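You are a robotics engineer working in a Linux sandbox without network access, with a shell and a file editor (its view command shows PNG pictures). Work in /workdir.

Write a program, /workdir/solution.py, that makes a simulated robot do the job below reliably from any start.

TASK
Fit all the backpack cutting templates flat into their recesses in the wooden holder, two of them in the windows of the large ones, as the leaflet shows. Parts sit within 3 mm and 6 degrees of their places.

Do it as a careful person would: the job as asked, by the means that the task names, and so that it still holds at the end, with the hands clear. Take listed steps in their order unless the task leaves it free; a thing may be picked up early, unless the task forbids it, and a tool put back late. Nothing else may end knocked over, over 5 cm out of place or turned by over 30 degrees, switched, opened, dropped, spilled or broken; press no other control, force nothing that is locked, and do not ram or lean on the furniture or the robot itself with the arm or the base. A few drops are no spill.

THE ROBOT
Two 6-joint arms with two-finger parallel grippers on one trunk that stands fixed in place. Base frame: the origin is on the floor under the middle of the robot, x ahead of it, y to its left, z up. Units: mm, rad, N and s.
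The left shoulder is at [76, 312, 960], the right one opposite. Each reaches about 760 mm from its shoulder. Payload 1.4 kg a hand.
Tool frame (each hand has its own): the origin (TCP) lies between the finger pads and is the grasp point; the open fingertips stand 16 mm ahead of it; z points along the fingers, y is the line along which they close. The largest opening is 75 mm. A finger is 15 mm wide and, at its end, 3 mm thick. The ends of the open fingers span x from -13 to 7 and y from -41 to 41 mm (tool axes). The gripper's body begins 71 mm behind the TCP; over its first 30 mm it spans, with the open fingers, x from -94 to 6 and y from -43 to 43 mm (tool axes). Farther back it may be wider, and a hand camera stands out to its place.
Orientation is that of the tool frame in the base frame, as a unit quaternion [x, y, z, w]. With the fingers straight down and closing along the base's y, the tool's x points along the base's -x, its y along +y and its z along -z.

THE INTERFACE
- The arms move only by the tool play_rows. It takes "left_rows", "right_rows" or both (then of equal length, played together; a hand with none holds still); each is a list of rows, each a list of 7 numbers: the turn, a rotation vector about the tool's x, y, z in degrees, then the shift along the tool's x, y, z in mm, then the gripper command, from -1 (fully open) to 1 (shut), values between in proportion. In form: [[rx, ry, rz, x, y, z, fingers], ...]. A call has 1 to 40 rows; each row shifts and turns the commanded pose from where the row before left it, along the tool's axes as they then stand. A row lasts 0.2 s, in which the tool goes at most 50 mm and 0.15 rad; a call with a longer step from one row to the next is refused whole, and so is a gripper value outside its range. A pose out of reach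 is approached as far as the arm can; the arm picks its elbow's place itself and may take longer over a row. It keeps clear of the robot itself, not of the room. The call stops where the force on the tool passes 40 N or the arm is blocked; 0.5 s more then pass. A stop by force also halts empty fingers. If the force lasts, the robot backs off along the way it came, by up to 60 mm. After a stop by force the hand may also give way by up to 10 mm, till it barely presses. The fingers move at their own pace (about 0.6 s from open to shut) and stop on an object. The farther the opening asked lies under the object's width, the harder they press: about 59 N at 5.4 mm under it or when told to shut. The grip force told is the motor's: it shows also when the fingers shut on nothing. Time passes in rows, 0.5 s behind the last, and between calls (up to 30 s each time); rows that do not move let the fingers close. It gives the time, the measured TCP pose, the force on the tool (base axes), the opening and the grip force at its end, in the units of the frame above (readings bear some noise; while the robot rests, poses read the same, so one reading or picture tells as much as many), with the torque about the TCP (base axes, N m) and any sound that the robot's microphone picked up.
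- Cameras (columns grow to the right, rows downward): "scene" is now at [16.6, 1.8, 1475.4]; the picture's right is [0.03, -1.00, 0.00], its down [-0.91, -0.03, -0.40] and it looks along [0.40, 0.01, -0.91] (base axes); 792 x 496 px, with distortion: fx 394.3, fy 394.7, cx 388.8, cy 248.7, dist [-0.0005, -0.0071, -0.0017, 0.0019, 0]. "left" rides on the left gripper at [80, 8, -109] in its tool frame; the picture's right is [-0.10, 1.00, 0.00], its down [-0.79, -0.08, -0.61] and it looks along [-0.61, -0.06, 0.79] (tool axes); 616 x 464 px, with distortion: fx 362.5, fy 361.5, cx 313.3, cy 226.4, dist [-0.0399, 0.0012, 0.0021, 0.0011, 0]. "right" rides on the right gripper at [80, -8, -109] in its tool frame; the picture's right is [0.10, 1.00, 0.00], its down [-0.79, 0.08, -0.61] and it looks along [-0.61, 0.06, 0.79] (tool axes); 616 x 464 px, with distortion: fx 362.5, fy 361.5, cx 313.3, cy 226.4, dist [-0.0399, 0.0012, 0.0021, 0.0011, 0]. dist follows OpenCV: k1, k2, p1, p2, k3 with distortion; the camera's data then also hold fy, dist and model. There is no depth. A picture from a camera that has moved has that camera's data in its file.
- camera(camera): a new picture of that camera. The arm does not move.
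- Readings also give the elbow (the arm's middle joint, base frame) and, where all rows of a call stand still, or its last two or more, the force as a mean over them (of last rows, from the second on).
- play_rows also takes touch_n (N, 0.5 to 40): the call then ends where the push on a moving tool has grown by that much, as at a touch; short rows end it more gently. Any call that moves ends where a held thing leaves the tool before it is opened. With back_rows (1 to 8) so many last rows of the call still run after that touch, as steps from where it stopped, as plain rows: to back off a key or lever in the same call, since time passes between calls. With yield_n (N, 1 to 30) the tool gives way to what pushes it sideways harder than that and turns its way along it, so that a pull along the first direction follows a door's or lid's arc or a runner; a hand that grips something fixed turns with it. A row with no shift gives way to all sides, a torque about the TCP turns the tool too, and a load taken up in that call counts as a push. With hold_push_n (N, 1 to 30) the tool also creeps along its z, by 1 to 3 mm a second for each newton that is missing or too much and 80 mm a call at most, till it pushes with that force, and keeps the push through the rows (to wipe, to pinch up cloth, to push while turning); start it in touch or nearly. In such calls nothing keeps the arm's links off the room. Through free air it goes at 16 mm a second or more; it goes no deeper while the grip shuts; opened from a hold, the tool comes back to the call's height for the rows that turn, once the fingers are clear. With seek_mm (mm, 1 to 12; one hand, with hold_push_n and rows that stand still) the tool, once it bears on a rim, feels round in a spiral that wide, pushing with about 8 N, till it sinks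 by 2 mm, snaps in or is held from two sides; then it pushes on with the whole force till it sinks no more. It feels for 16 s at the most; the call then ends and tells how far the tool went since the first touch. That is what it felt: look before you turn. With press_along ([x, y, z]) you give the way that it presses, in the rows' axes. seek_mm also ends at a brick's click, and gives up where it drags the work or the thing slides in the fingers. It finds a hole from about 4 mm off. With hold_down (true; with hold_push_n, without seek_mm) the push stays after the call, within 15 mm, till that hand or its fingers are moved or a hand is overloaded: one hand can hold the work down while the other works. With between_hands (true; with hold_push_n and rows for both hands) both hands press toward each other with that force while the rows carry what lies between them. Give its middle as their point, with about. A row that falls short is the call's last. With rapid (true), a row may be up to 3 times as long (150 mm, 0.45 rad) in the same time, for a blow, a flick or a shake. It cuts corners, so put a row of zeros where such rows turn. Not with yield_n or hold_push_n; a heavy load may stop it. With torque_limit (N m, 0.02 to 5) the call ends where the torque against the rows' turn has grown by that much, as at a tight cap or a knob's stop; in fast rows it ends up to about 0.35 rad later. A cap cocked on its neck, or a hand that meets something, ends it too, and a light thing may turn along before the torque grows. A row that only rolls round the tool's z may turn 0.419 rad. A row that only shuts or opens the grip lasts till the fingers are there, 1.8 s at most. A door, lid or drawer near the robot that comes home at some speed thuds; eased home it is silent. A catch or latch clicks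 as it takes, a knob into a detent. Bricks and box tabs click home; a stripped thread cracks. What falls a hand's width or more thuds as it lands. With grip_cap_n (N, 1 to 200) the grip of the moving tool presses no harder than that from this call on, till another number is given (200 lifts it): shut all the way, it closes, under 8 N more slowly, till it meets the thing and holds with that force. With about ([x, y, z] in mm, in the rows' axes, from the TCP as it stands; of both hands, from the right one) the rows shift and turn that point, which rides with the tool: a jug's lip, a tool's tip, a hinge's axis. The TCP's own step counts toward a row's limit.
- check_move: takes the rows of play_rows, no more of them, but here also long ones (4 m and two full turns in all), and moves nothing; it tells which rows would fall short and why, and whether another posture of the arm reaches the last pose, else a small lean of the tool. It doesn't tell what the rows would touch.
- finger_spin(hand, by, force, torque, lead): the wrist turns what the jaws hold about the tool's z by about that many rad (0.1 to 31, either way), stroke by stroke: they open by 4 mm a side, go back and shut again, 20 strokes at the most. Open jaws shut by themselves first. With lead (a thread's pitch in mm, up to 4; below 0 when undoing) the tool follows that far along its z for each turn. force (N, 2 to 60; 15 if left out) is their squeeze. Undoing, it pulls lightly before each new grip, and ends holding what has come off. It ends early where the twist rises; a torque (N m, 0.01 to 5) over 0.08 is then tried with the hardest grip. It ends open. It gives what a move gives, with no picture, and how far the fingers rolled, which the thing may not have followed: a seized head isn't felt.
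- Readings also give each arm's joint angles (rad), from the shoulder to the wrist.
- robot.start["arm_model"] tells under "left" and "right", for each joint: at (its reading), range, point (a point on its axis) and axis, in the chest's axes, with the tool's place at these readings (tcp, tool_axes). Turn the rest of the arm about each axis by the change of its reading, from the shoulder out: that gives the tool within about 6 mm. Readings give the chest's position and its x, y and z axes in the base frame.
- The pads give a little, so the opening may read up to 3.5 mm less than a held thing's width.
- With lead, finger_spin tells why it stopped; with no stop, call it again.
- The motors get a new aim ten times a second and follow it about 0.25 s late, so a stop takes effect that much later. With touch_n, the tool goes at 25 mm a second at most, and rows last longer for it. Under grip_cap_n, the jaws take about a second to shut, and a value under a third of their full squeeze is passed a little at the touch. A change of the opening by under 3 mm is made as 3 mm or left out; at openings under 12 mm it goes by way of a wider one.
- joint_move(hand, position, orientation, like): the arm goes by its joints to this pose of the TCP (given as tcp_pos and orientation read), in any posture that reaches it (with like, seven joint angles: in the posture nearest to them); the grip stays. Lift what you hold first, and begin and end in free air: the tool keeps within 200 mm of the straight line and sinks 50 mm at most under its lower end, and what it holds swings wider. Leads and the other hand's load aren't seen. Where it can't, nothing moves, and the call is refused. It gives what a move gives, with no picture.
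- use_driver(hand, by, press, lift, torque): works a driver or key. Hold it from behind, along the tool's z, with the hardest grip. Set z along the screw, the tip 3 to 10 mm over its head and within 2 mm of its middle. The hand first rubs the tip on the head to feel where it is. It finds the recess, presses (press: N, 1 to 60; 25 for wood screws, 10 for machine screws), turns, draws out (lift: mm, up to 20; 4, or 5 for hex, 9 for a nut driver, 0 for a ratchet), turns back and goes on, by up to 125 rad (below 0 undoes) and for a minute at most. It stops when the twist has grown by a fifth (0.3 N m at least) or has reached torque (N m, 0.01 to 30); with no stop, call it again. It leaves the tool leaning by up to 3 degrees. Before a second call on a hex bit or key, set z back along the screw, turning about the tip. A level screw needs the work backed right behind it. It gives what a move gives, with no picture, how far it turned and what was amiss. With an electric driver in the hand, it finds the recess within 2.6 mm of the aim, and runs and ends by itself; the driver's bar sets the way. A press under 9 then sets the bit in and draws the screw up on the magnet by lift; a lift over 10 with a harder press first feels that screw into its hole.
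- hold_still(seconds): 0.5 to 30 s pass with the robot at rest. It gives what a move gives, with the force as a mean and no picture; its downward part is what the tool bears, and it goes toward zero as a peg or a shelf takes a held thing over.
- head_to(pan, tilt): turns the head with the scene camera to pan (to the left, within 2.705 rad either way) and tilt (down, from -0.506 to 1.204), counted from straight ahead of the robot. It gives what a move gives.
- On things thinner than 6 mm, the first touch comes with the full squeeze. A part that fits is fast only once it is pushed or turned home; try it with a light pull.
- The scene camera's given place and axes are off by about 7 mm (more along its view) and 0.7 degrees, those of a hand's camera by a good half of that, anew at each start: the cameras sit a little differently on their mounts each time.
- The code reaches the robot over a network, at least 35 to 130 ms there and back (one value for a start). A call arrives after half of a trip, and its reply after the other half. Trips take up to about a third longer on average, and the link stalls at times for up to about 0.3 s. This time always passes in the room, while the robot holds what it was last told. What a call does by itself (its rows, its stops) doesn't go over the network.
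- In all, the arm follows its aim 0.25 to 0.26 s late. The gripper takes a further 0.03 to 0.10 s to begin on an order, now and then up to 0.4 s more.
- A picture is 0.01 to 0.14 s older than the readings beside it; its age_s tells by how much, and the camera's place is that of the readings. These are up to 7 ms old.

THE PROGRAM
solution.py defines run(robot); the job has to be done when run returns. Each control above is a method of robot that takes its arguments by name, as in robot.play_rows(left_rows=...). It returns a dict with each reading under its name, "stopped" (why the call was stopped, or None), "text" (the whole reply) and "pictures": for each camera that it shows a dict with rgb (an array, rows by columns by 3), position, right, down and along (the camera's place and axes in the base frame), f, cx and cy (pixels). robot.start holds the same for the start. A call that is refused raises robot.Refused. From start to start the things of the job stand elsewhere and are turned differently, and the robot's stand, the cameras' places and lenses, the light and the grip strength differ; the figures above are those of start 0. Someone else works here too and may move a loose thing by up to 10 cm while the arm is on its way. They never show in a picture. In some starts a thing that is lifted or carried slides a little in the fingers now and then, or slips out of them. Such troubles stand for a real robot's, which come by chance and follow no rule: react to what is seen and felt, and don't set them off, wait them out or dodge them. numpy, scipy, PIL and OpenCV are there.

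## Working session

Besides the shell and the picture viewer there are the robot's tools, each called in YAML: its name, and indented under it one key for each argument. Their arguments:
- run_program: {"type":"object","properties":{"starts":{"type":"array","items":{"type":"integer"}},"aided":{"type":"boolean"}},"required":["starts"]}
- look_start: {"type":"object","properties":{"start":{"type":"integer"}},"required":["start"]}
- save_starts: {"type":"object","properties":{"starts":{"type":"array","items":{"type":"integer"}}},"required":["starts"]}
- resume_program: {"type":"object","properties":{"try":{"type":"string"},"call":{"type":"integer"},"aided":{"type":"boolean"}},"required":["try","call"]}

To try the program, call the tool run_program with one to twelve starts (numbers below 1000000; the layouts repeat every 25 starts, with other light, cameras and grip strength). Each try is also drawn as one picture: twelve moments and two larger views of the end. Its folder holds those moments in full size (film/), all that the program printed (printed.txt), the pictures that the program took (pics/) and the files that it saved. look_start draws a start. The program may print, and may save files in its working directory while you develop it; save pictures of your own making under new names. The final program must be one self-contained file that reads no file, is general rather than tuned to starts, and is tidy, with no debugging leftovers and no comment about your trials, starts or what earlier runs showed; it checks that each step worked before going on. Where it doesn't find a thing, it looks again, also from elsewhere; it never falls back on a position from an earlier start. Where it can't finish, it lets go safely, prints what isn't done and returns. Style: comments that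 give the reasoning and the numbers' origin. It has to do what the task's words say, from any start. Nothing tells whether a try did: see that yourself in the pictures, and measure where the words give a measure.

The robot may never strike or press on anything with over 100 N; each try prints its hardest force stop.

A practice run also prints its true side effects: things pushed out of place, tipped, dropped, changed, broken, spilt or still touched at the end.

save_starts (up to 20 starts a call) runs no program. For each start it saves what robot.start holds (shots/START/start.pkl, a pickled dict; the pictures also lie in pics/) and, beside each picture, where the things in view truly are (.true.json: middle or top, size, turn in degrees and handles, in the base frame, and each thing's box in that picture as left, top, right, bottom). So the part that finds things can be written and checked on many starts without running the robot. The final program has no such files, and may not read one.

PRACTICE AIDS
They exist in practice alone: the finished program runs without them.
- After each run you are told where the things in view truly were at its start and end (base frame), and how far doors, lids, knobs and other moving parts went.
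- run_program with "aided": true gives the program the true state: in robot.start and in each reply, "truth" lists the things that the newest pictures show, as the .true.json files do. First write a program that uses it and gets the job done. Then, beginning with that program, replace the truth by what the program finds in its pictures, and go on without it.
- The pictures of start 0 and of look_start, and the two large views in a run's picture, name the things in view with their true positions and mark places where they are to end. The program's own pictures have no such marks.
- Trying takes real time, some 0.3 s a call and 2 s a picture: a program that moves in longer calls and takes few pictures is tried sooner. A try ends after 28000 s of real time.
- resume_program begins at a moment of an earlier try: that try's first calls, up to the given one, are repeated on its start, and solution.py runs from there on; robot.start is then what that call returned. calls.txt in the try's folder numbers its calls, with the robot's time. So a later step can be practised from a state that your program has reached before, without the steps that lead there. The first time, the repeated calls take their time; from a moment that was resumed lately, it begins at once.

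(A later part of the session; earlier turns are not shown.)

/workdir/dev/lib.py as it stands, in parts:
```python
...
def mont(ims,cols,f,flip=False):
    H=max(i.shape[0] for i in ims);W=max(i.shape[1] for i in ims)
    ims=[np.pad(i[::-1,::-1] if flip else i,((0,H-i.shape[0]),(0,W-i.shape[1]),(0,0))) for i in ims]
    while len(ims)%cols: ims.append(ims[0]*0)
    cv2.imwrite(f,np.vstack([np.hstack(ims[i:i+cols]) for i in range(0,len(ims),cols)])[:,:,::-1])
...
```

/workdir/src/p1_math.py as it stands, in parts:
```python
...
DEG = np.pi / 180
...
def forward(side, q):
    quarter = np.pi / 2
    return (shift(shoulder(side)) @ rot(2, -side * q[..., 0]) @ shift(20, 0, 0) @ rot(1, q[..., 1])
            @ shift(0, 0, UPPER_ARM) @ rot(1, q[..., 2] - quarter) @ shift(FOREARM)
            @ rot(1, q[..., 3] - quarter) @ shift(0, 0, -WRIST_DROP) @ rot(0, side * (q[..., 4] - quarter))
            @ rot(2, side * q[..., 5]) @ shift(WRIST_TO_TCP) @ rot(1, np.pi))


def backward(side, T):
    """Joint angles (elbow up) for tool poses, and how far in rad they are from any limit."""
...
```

View /workdir/v/a.png

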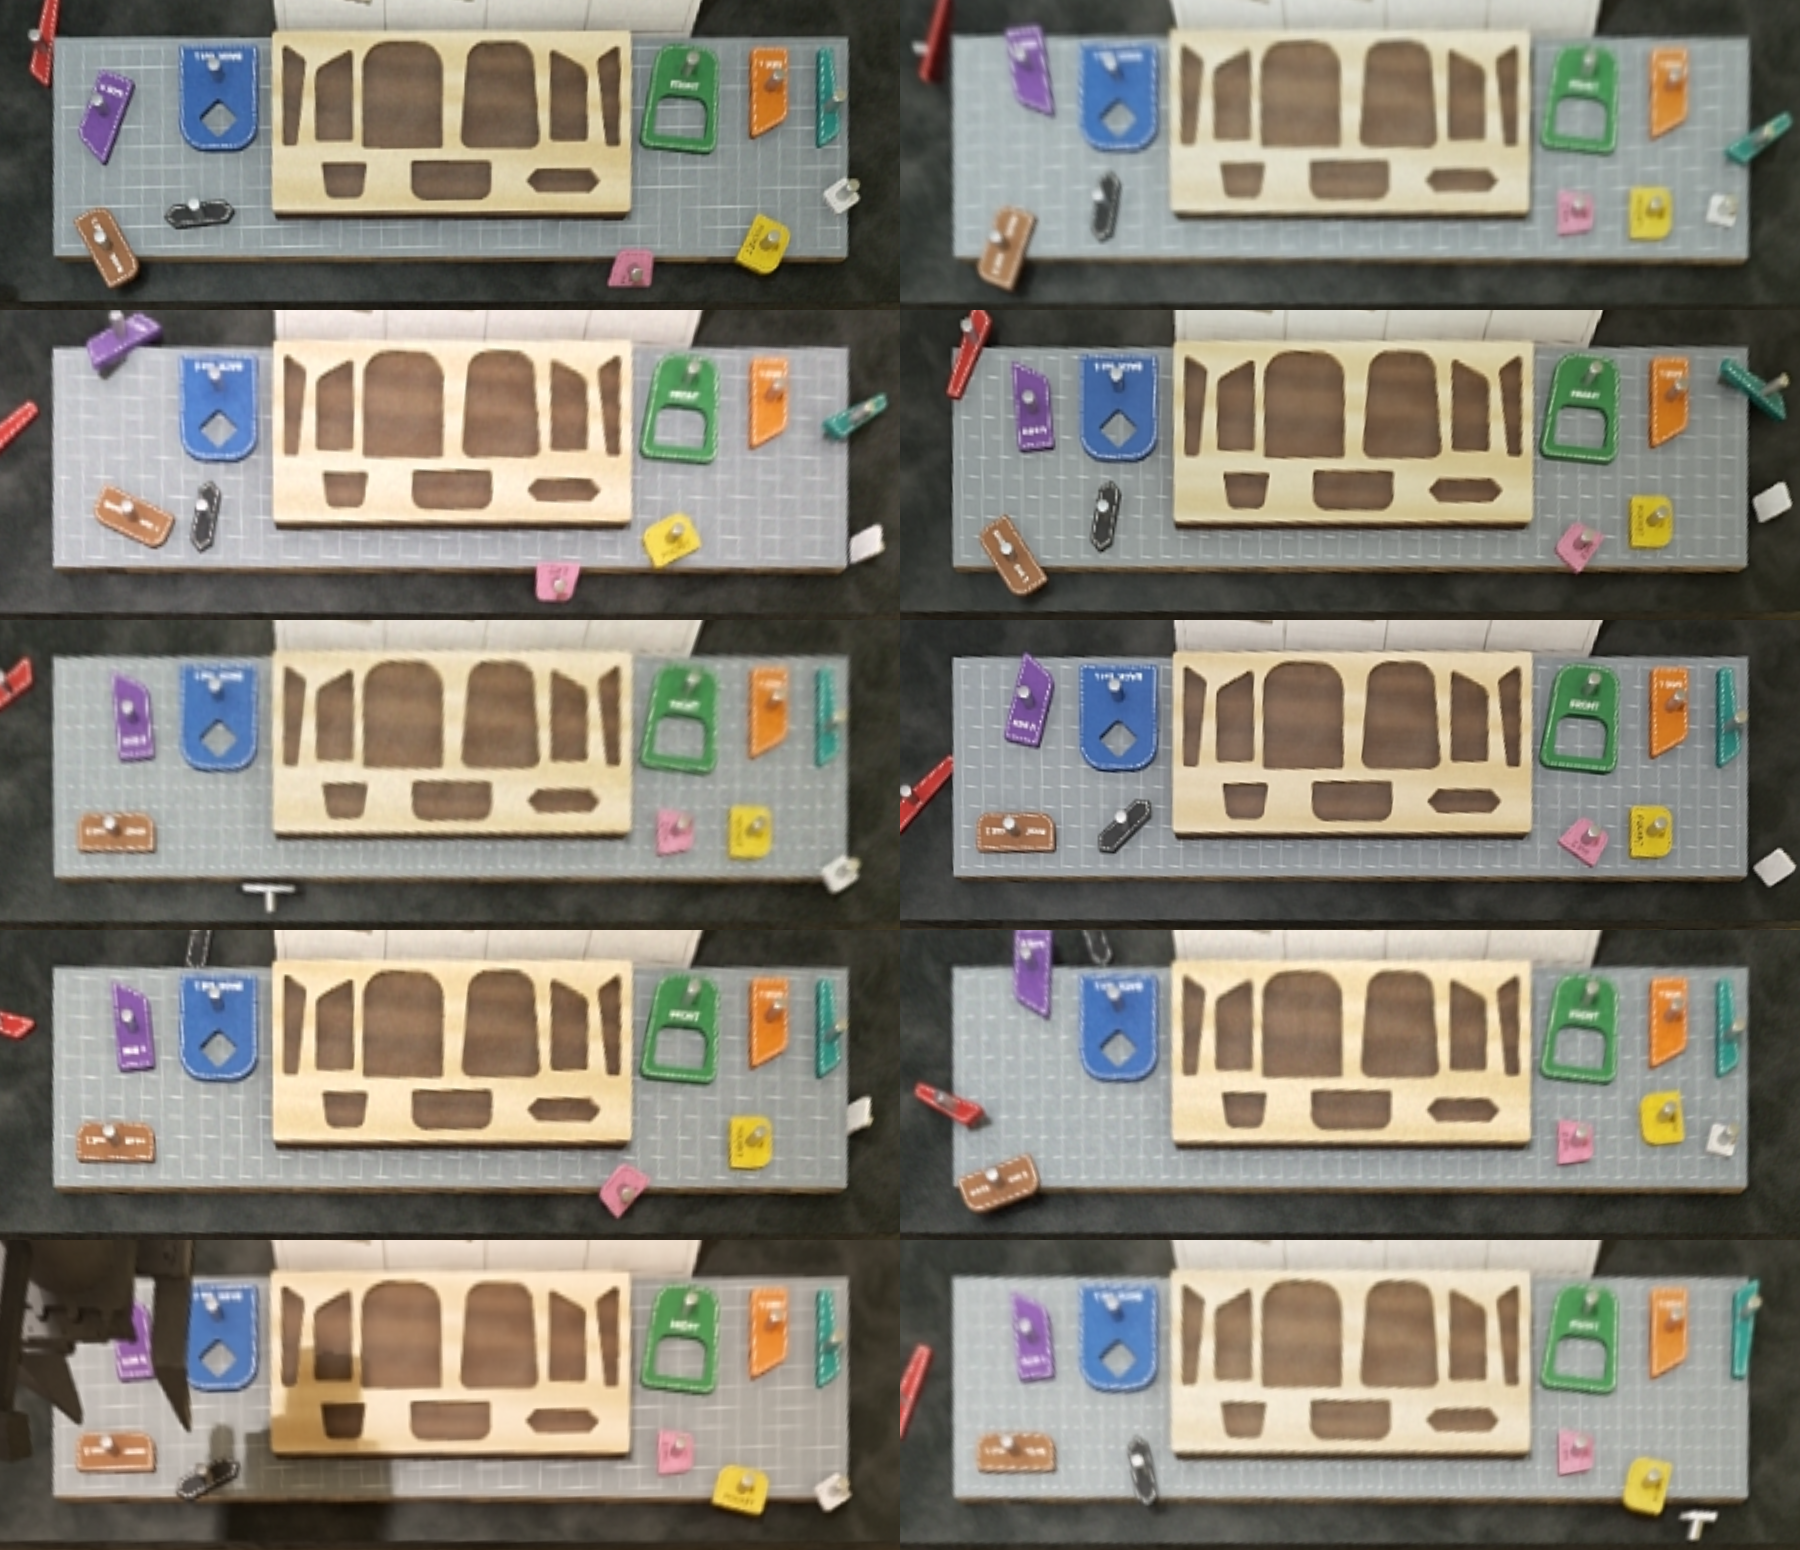

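```bash
cd /workdir; cat > dev/u4.py <<'E'
from lib import *
def qr(r,h):
    s=1 if h=='left' else -1;T=forward(s,np.delete(r[h+'_joint angles'],2));T[:3,3]=r[h+'_tcp_pos'];return backward(s,T)[0]
ims=[]
for i,s in enumerate((0,10,3,4)):
    q0,log=pickle.load(open(f'runs/009_start{s}/log.pkl','rb'));row=[np.full((300,300,3),255,'u1') for j in range(6)]
    for h in('left','right'):
        tag=np.array([l[0] for l in log]);c=np.array([l[1] for l in log])/DEG;q=np.array([qr(l[2],h)-q0[h] for l in log])/DEG
        k=tag=='stair'
        for j in range(6):
            for g in(-2,-1,0,1,2): cv2.line(row[j],(0,150+70*g),(300,150+70*g),(220,220,220));cv2.line(row[j],(150+70*g,0),(150+70*g,300),(220,220,220))
            cv2.polylines(row[j],[np.c_[150+70*c[k,j],150-70*q[k,j]].astype('i4')],False,(255,0,0) if h=='left' else (0,0,255),1,cv2.LINE_AA)
        for t in('d1','d2','d3'):
            k=tag==t;P=np.array([l[2][h+'_tcp_pos'] for l in log])[k]-forward(1 if h=='left' else -1,q0[h]+c[k]*DEG)[:,:3,3];print(s,h,t,(q-c)[k].mean(0),(q-c)[k].std(0),P.std(0))
        print('  wait',(q-c)[-6],(q-c)[-1])
    ims+=row
mont(ims,6,'v/a.png')
E
python3 dev/u4.py
```

```text
0 left d1 [ 0.04  0.16  0.09 -0.01  0.03  0.  ] [0.08 0.29 0.39 0.25 0.07 0.1 ] [0.69 0.64 1.19]
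0 left d2 [ 0.07  0.36 -0.28  0.19  0.05  0.04] [0.09 0.24 0.36 0.3  0.07 0.09] [0.87 0.6  2.09]
0 left d3 [ 0.15  0.45 -0.28  0.17  0.02 -0.08] [0.08 0.24 0.26 0.18 0.13 0.13] [0.8  0.57 2.02]
  wait [ 0.07  0.44 -0.27  0.1  -0.03 -0.11] [ 0.08  0.49 -0.41  0.2  -0.03 -0.1 ]
0 right d1 [ 0.04  0.08  0.12 -0.04 -0.04 -0.08] [0.09 0.12 0.21 0.16 0.1  0.12] [0.83 0.47 0.87]
0 right d2 [ 0.04  0.19  0.15 -0.12 -0.03 -0.02] [0.11 0.12 0.12 0.1  0.06 0.12] [0.6  0.53 0.84]
0 right d3 [-0.01  0.04  0.58 -0.33 -0.14 -0.21] [0.11 0.16 0.15 0.09 0.08 0.14] [0.62 0.58 0.48]
  wait [-0.09  0.01  0.68 -0.36 -0.2  -0.39] [-0.11  0.06  0.56 -0.29 -0.2  -0.4 ]
10 left d1 [-0.    0.07  0.25 -0.07  0.05 -0.02] [0.07 0.29 0.44 0.31 0.07 0.13] [0.64 0.57 1.5 ]
10 left d2 [ 0.12  0.24 -0.14  0.1   0.09  0.07] [0.09 0.28 0.45 0.29 0.06 0.11] [0.72 0.71 1.74]
10 left d3 [ 0.15  0.41 -0.32  0.21 -0.02 -0.03] [0.08 0.35 0.67 0.46 0.09 0.12] [0.77 0.69 1.96]
  wait [ 0.09  0.87 -1.22  1.09  0.08  0.02] [ 0.11  0.94 -1.46  1.19  0.08  0.05]
10 right d1 [ 0.03  0.03  0.15 -0.05 -0.07 -0.  ] [0.1  0.1  0.2  0.17 0.11 0.1 ] [0.78 0.52 0.84]
10 right d2 [-0.01  0.15  0.24 -0.15 -0.11 -0.13] [0.1  0.21 0.21 0.17 0.06 0.09] [0.97 0.59 0.87]
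10 right d3 [-0.01  0.14  0.53 -0.31 -0.14 -0.26] [0.09 0.11 0.16 0.15 0.14 0.14] [0.63 0.36 0.65]
  wait [-0.09  0.2   0.6  -0.36 -0.2  -0.39] [-0.1   0.18  0.54 -0.39 -0.2  -0.4 ]
3 left d1 [ 0.01  0.32  0.    0.09 -0.   -0.06] [0.09 0.21 0.43 0.32 0.08 0.1 ] [0.63 0.5  1.8 ]
3 left d2 [ 0.12  0.4  -0.4   0.22  0.03  0.04] [0.08 0.27 0.35 0.26 0.07 0.14] [0.53 0.63 1.48]
3 left d3 [ 0.14  0.53 -0.45  0.46  0.06 -0.04] [0.1  0.26 0.35 0.28 0.13 0.1 ] [0.34 0.78 1.27]
  wait [ 0.05  0.34  0.09  0.02 -0.03 -0.13] [ 0.07  0.4  -0.09  0.13 -0.03 -0.11]
3 right d1 [ 0.03  0.04  0.03 -0.   -0.03  0.  ] [0.05 0.13 0.17 0.16 0.13 0.14] [0.69 0.45 0.83]
3 right d2 [ 0.02  0.15  0.22 -0.18 -0.09 -0.05] [0.1  0.14 0.12 0.1  0.06 0.09] [0.55 0.48 0.69]
3 right d3 [ 0.05  0.15  0.51 -0.23 -0.13 -0.13] [0.11 0.12 0.17 0.13 0.11 0.14] [0.93 0.58 0.67]
  wait [-0.16  0.19  0.66 -0.4  -0.32 -0.46] [-0.16  0.24  0.56 -0.35 -0.43 -0.46]
4 left d1 [-0.02  0.14  0.14  0.02  0.01 -0.03] [0.08 0.28 0.38 0.17 0.1  0.1 ] [0.73 0.66 1.44]
4 left d2 [ 0.08  0.32 -0.26  0.19 -0.    0.01] [0.11 0.3  0.39 0.23 0.08 0.1 ] [0.52 0.82 2.09]
4 left d3 [ 0.16  0.65 -0.53  0.35 -0.01 -0.05] [0.08 0.32 0.48 0.27 0.14 0.09] [0.88 0.53 1.27]
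  wait [ 0.19  0.48  0.07  0.12 -0.09 -0.11] [ 0.14  0.42  0.05  0.09 -0.09 -0.16]
4 right d1 [-0.01  0.07 -0.04  0.03 -0.04 -0.06] [0.09 0.1  0.16 0.16 0.1  0.12] [0.58 0.52 0.84]
4 right d2 [ 0.03  0.16  0.2  -0.17 -0.09 -0.05] [0.11 0.19 0.14 0.12 0.07 0.1 ] [0.65 0.59 0.87]
4 right d3 [-0.01  0.13  0.54 -0.24 -0.14 -0.2 ] [0.1  0.18 0.21 0.18 0.05 0.14] [0.69 0.55 0.61]
  wait [ 0.06  0.19  0.6  -0.46 -0.2  -0.24] [ 0.07  0.2   0.54 -0.41 -0.2  -0.22]
```

View /workdir/v/a.png

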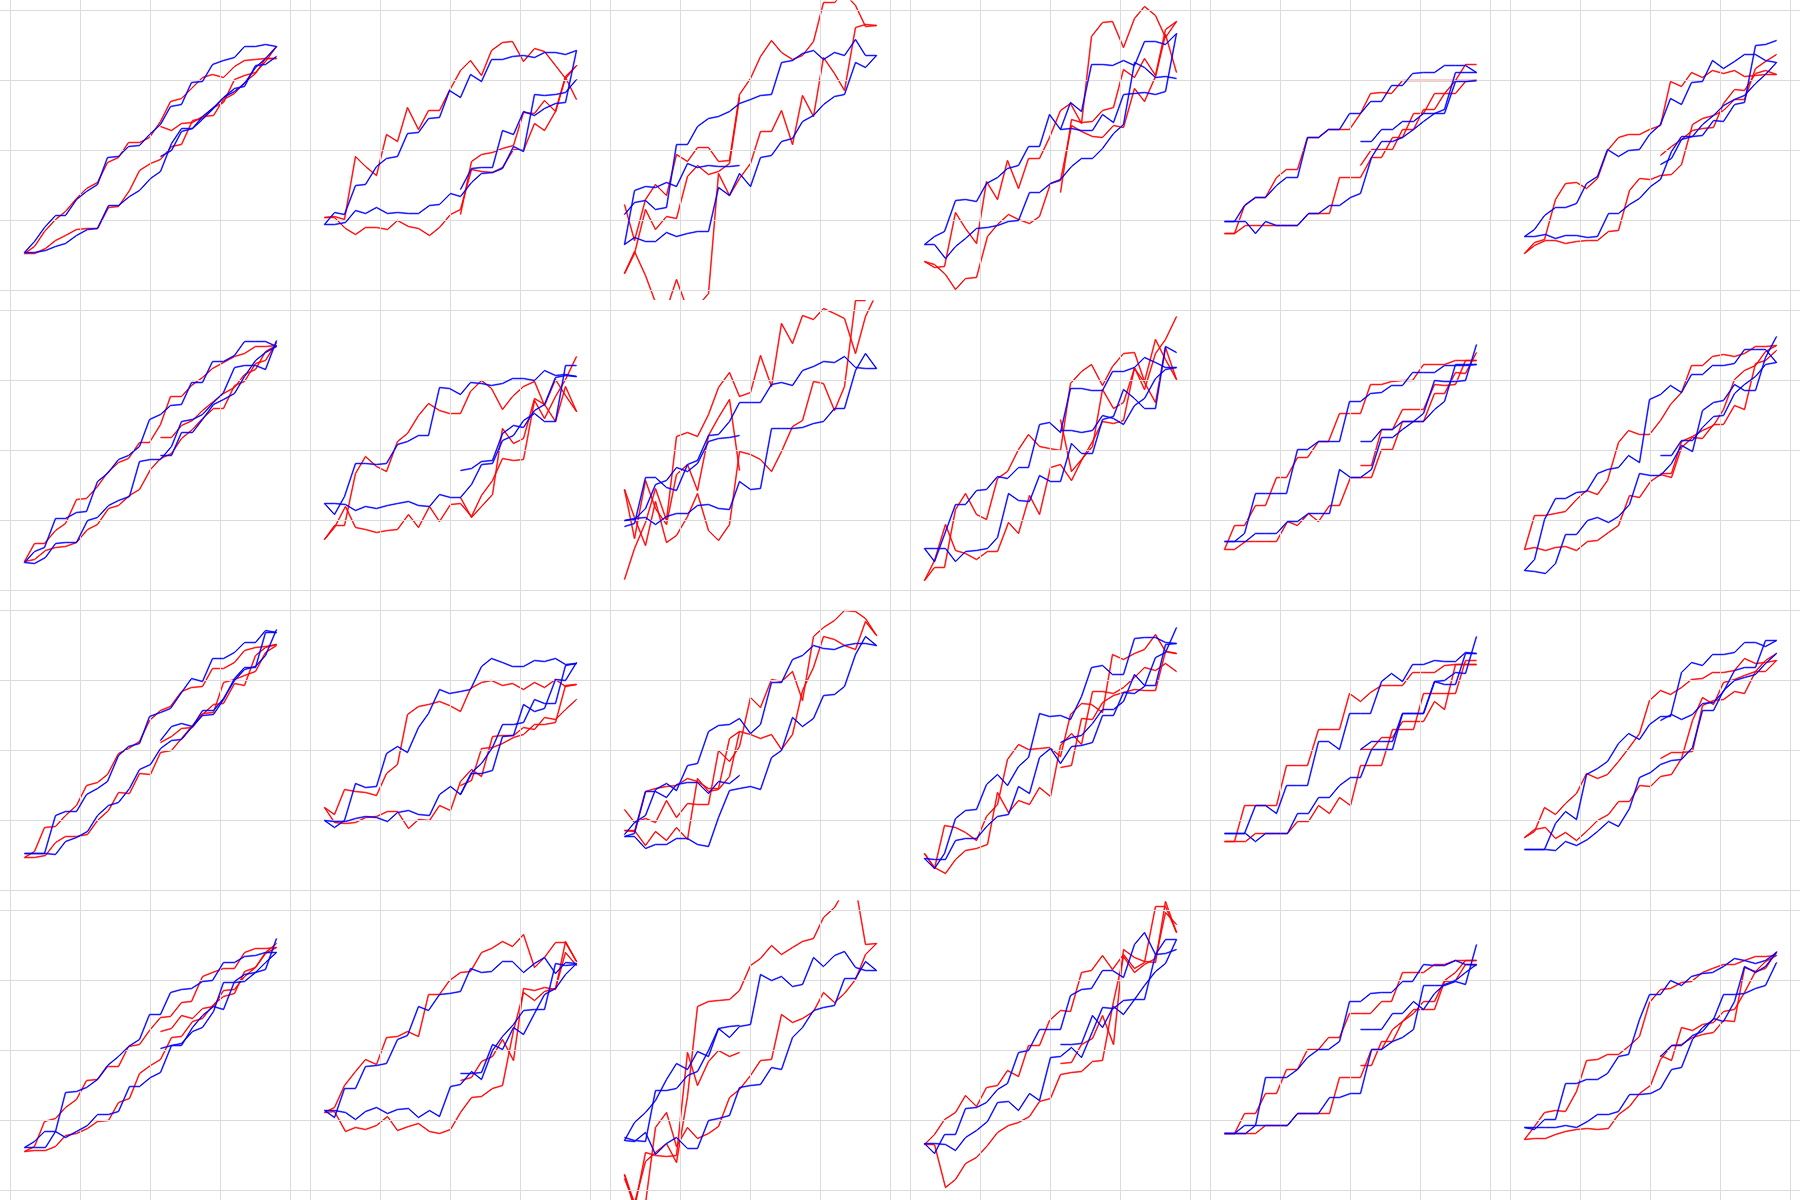

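```bash
cd /workdir; sed -i 's/^def qr(r,h):/def qr(r,h):\n    return np.delete(r[h+"_joint angles"],2)/' dev/u4.py; python3 dev/u4.py | head -16; cat > dev/u5.py <<'E'
from lib import *
q0,log=pickle.load(open(f'runs/009_start0/log.pkl','rb'))
for h,s in(('left',1),('right',-1)):
    q=np.array([np.delete(l[2][h+'_joint angles'],2) for l in log]);P=np.array([l[2][h+'_tcp_pos'] for l in log]);e=P-forward(s,q)[:,:3,3];print(e.mean(0),e.std(0))
    for j in range(6): print(np.unique((q[:,j]*1000).round().astype(int)))
    for l,a,p in list(zip(log,q,P))[:24]: print((a*1000).round().astype(int),p,forward(s,q0[h]+l[1])[:3,3],l[2][h+'_ft_force'],l[2]['time_s'])
E
python3 dev/u5.py | head -40
```

```text
0 left d1 [ 0.05  0.17  0.1  -0.03  0.03  0.01] [0.08 0.21 0.29 0.17 0.07 0.09] [0.69 0.64 1.19]
0 left d2 [ 0.06  0.37 -0.3   0.19  0.05  0.03] [0.11 0.25 0.26 0.21 0.07 0.08] [0.87 0.6  2.09]
0 left d3 [ 0.16  0.48 -0.3   0.16  0.02 -0.07] [0.08 0.2  0.24 0.15 0.13 0.12] [0.8  0.57 2.02]
  wait [ 0.07  0.48 -0.35  0.14 -0.03 -0.1 ] [ 0.07  0.48 -0.35  0.14 -0.03 -0.1 ]
0 right d1 [ 0.04  0.09  0.11 -0.04 -0.04 -0.08] [0.11 0.12 0.19 0.13 0.1  0.12] [0.83 0.47 0.87]
0 right d2 [ 0.04  0.2   0.12 -0.12 -0.03 -0.01] [0.12 0.13 0.1  0.07 0.06 0.11] [0.6  0.53 0.84]
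0 right d3 [-0.02  0.06  0.58 -0.35 -0.14 -0.22] [0.11 0.16 0.17 0.09 0.08 0.14] [0.62 0.58 0.48]
  wait [-0.1   0.08  0.55 -0.29 -0.2  -0.39] [-0.1   0.08  0.55 -0.29 -0.2  -0.39]
10 left d1 [ 0.    0.05  0.29 -0.09  0.05 -0.02] [0.09 0.27 0.36 0.25 0.07 0.11] [0.64 0.57 1.5 ]
10 left d2 [ 0.11  0.26 -0.14  0.09  0.09  0.06] [0.11 0.3  0.49 0.29 0.06 0.11] [0.72 0.71 1.74]
10 left d3 [ 0.15  0.39 -0.27  0.17 -0.02 -0.03] [0.07 0.33 0.61 0.41 0.09 0.11] [0.77 0.69 1.96]
  wait [ 0.07  0.77 -0.98  0.94  0.09  0.01] [ 0.07  0.77 -1.04  0.94  0.09  0.01]
10 right d1 [ 0.03  0.04  0.15 -0.06 -0.07 -0.  ] [0.11 0.09 0.2  0.16 0.11 0.11] [0.78 0.52 0.84]
10 right d2 [-0.    0.17  0.21 -0.13 -0.11 -0.13] [0.11 0.18 0.2  0.14 0.06 0.09] [0.97 0.59 0.87]
10 right d3 [ 0.    0.13  0.57 -0.34 -0.14 -0.25] [0.09 0.12 0.2  0.16 0.14 0.13] [0.63 0.36 0.65]
  wait [-0.1   0.19  0.66 -0.41 -0.2  -0.39] [-0.1   0.19  0.55 -0.41 -0.2  -0.39]
[-0.02  0.02  0.03] [0.26 0.3  0.28]
[321 323 325 326 328 330 332 333 335 337 339 340 342 344 346 347 349 351 353 354 356 358 360 361 363 365 367 368 370 372]
[895 897 899 901 902 904 906 908 909 911 913 915 916 918 920 922 923 925 927 929 930 932 934 935 937 941]
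[787 789 791 792 799 803 805 806 808 810 812 813 815 817 820 822 824 826 827 829 831 833 834 836 840 843 845 846 852 853 855]
[1375 1377 1379 1382 1384 1386 1388 1389 1391 1395 1396 1398 1400 1401 1403 1405 1407 1408 1410 1414 1415 1417 1419 1421 1422 1424 1426 1429 1431 1433 1435 1436 1438
 1440]
[1550 1552 1555 1557 1559 1560 1562 1564 1566 1567 1569 1571 1573 1574 1576 1580 1581 1585 1588 1590 1592]
[21 23 24 26 28 33 35 37 38 40 42 44 45 47 49 51 52 54 56 58 59 61 63 65 66 68 70]
[ 351  897  836 1395 1567   44] [469.5 146.9 903.5] [469.53 149.3  899.56] [-0.5, -0.3, 0.1] 3.4
[ 351  913  815 1415 1571   47] [468.4 148.3 902.2] [469.05 148.6  899.13] [-2.4, 0.7, -0.3] 4.3
[ 353  913  815 1414 1571   49] [468.6 147.4 901.9] [468.57 147.9  898.69] [-2.3, 0.5, -0.5] 5.1
[ 353  913  815 1414 1571   51] [468.6 147.1 901.8] [468.09 147.2  898.26] [-0.2, 0.4, -0.6] 5.9
[ 354  916  813 1419 1576   51] [467.5 147.7 901.1] [467.61 146.5  897.83] [-2.3, 1.1, -0.6] 6.7
[ 354  916  812 1419 1576   51] [467.8 147.5 901.3] [467.13 145.81 897.39] [-2.3, 0.8, -0.9] 7.5
[ 360  923  805 1426 1581   59] [467.  146.5 900.5] [466.64 145.12 896.96] [-2.2, 0.3, -1.3] 8.4
[ 360  923  805 1424 1581   61] [467.1 145.6 900.5] [466.16 144.43 896.53] [-1.0, 0.6, 0.3] 9.2
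[ 363  927  799 1431 1585   61] [466.3 145.4 900. ] [465.67 143.74 896.11] [-1.9, 0.4, -0.8] 10.0
[ 365  927  799 1429 1585   65] [466.  144.3 899.9] [465.18 143.05 895.68] [-0.2, 0.4, -1.0] 10.9
[ 368  934  792 1438 1588   65] [464.8 143.5 899.1] [464.69 142.37 895.25] [-1.6, 0.9, -0.6] 11.7
[ 370  934  792 1438 1588   66] [465.2 143.4 899. ] [464.2  141.69 894.83] [-2.1, 1.4, 0.3] 12.5
[ 370  934  792 1436 1588   66] [465.2 143.4 899.1] [464.69 142.37 895.25] [-0.4, 1.4, 0.1] 13.3
[ 370  934  791 1440 1588   66] [465.  143.6 899.2] [465.18 143.05 895.68] [-2.4, 0.6, -0.6] 14.2
[ 370  937  787 1440 1588   66] [465.7 143.4 899.2] [465.67 143.74 896.11] [-2.3, 0.5, -0.7] 15.0
[ 367  937  787 1436 1588   66] [466.9 143.6 899.1] [466.16 144.43 896.53] [1.2, -0.7, 0.2] 15.8
[ 365  935  789 1433 1588   66] [467.6 144.6 898.6] [466.64 145.12 896.96] [2.3, -2.1, 1.0] 16.6
[ 365  937  789 1435 1588   66] [467.3 144.4 898.3] [467.13 145.81 897.39] [1.1, 0.3, -0.1] 17.5
[ 365  937  789 1435 1588   65] [467.4 144.8 898.3] [467.61 146.5  897.83] [-0.7, 0.1, -0.5] 18.4
[ 361  937  789 1433 1585   65] [467.8 145.3 898.3] [468.09 147.2  898.26] [1.6, -1.0, 1.0] 19.2
[ 360  932  815 1414 1585   63] [467.3 146.8 893.7] [468.57 147.9  898.69] [2.2, -1.5, 0.9] 20.0
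[ 358  934  815 1415 1585   63] [467.2 147.1 893.6] [469.05 148.6  899.13] [1.6, -1.2, -0.1] 20.9
[ 353  934  813 1417 1580   52] [467.5 149.  893.7] [469.53 149.3  899.56] [-0.8, 1.0, -0.3] 21.7
[ 349  925  826 1405 1576   51] [468.9 149.6 894.7] [470. 150. 900.] [1.9, -1.7, 0.5] 22.5
[-0.03  0.03  0.04] [0.24 0.23 0.24]
[-72 -70 -68 -66 -63 -61 -59 -58 -56 -54 -52 -51 -49 -47 -45 -44 -42 -40 -38 -37 -35 -33 -31 -30 -26 -24 -23 -21]
[365 367 368 370 372 374 375 377 379 380 382 384 386 387 389 391 393 394 396 398 400 401 405 407]
[1665 1667 1669 1672 1674 1676 1677 1679 1681 1682 1684 1686 1688 1689 1691 1693 1695 1696 1698 1700 1702 1703 1705 1707 1709 1712 1714]
[1045 1049 1052 1054 1058 1059 1061 1063 1065 1066 1068 1070 1072 1073 1075 1077 1079 1080 1082 1084 1087 1091 1093 1094 1098 1100]
[1550 1552 1553 1555 1557 1559 1560 1562 1564 1566 1567 1569 1571 1573 1574 1576 1578 1580 1581 1583 1585 1587 1588 1590 1592]
[-370 -368 -367 -363 -361 -360 -358 -356 -354 -353 -351 -349 -347 -346 -344 -342 -340 -339 -337 -335 -333 -332 -330 -328 -326 -325 -321 -319]
[ -49  374 1682 1077 1573 -351] [ 380.5 -331.1  904. ] [ 380.04 -329.49  899.89] [-1.0, 0.2, -0.1] 3.4
```

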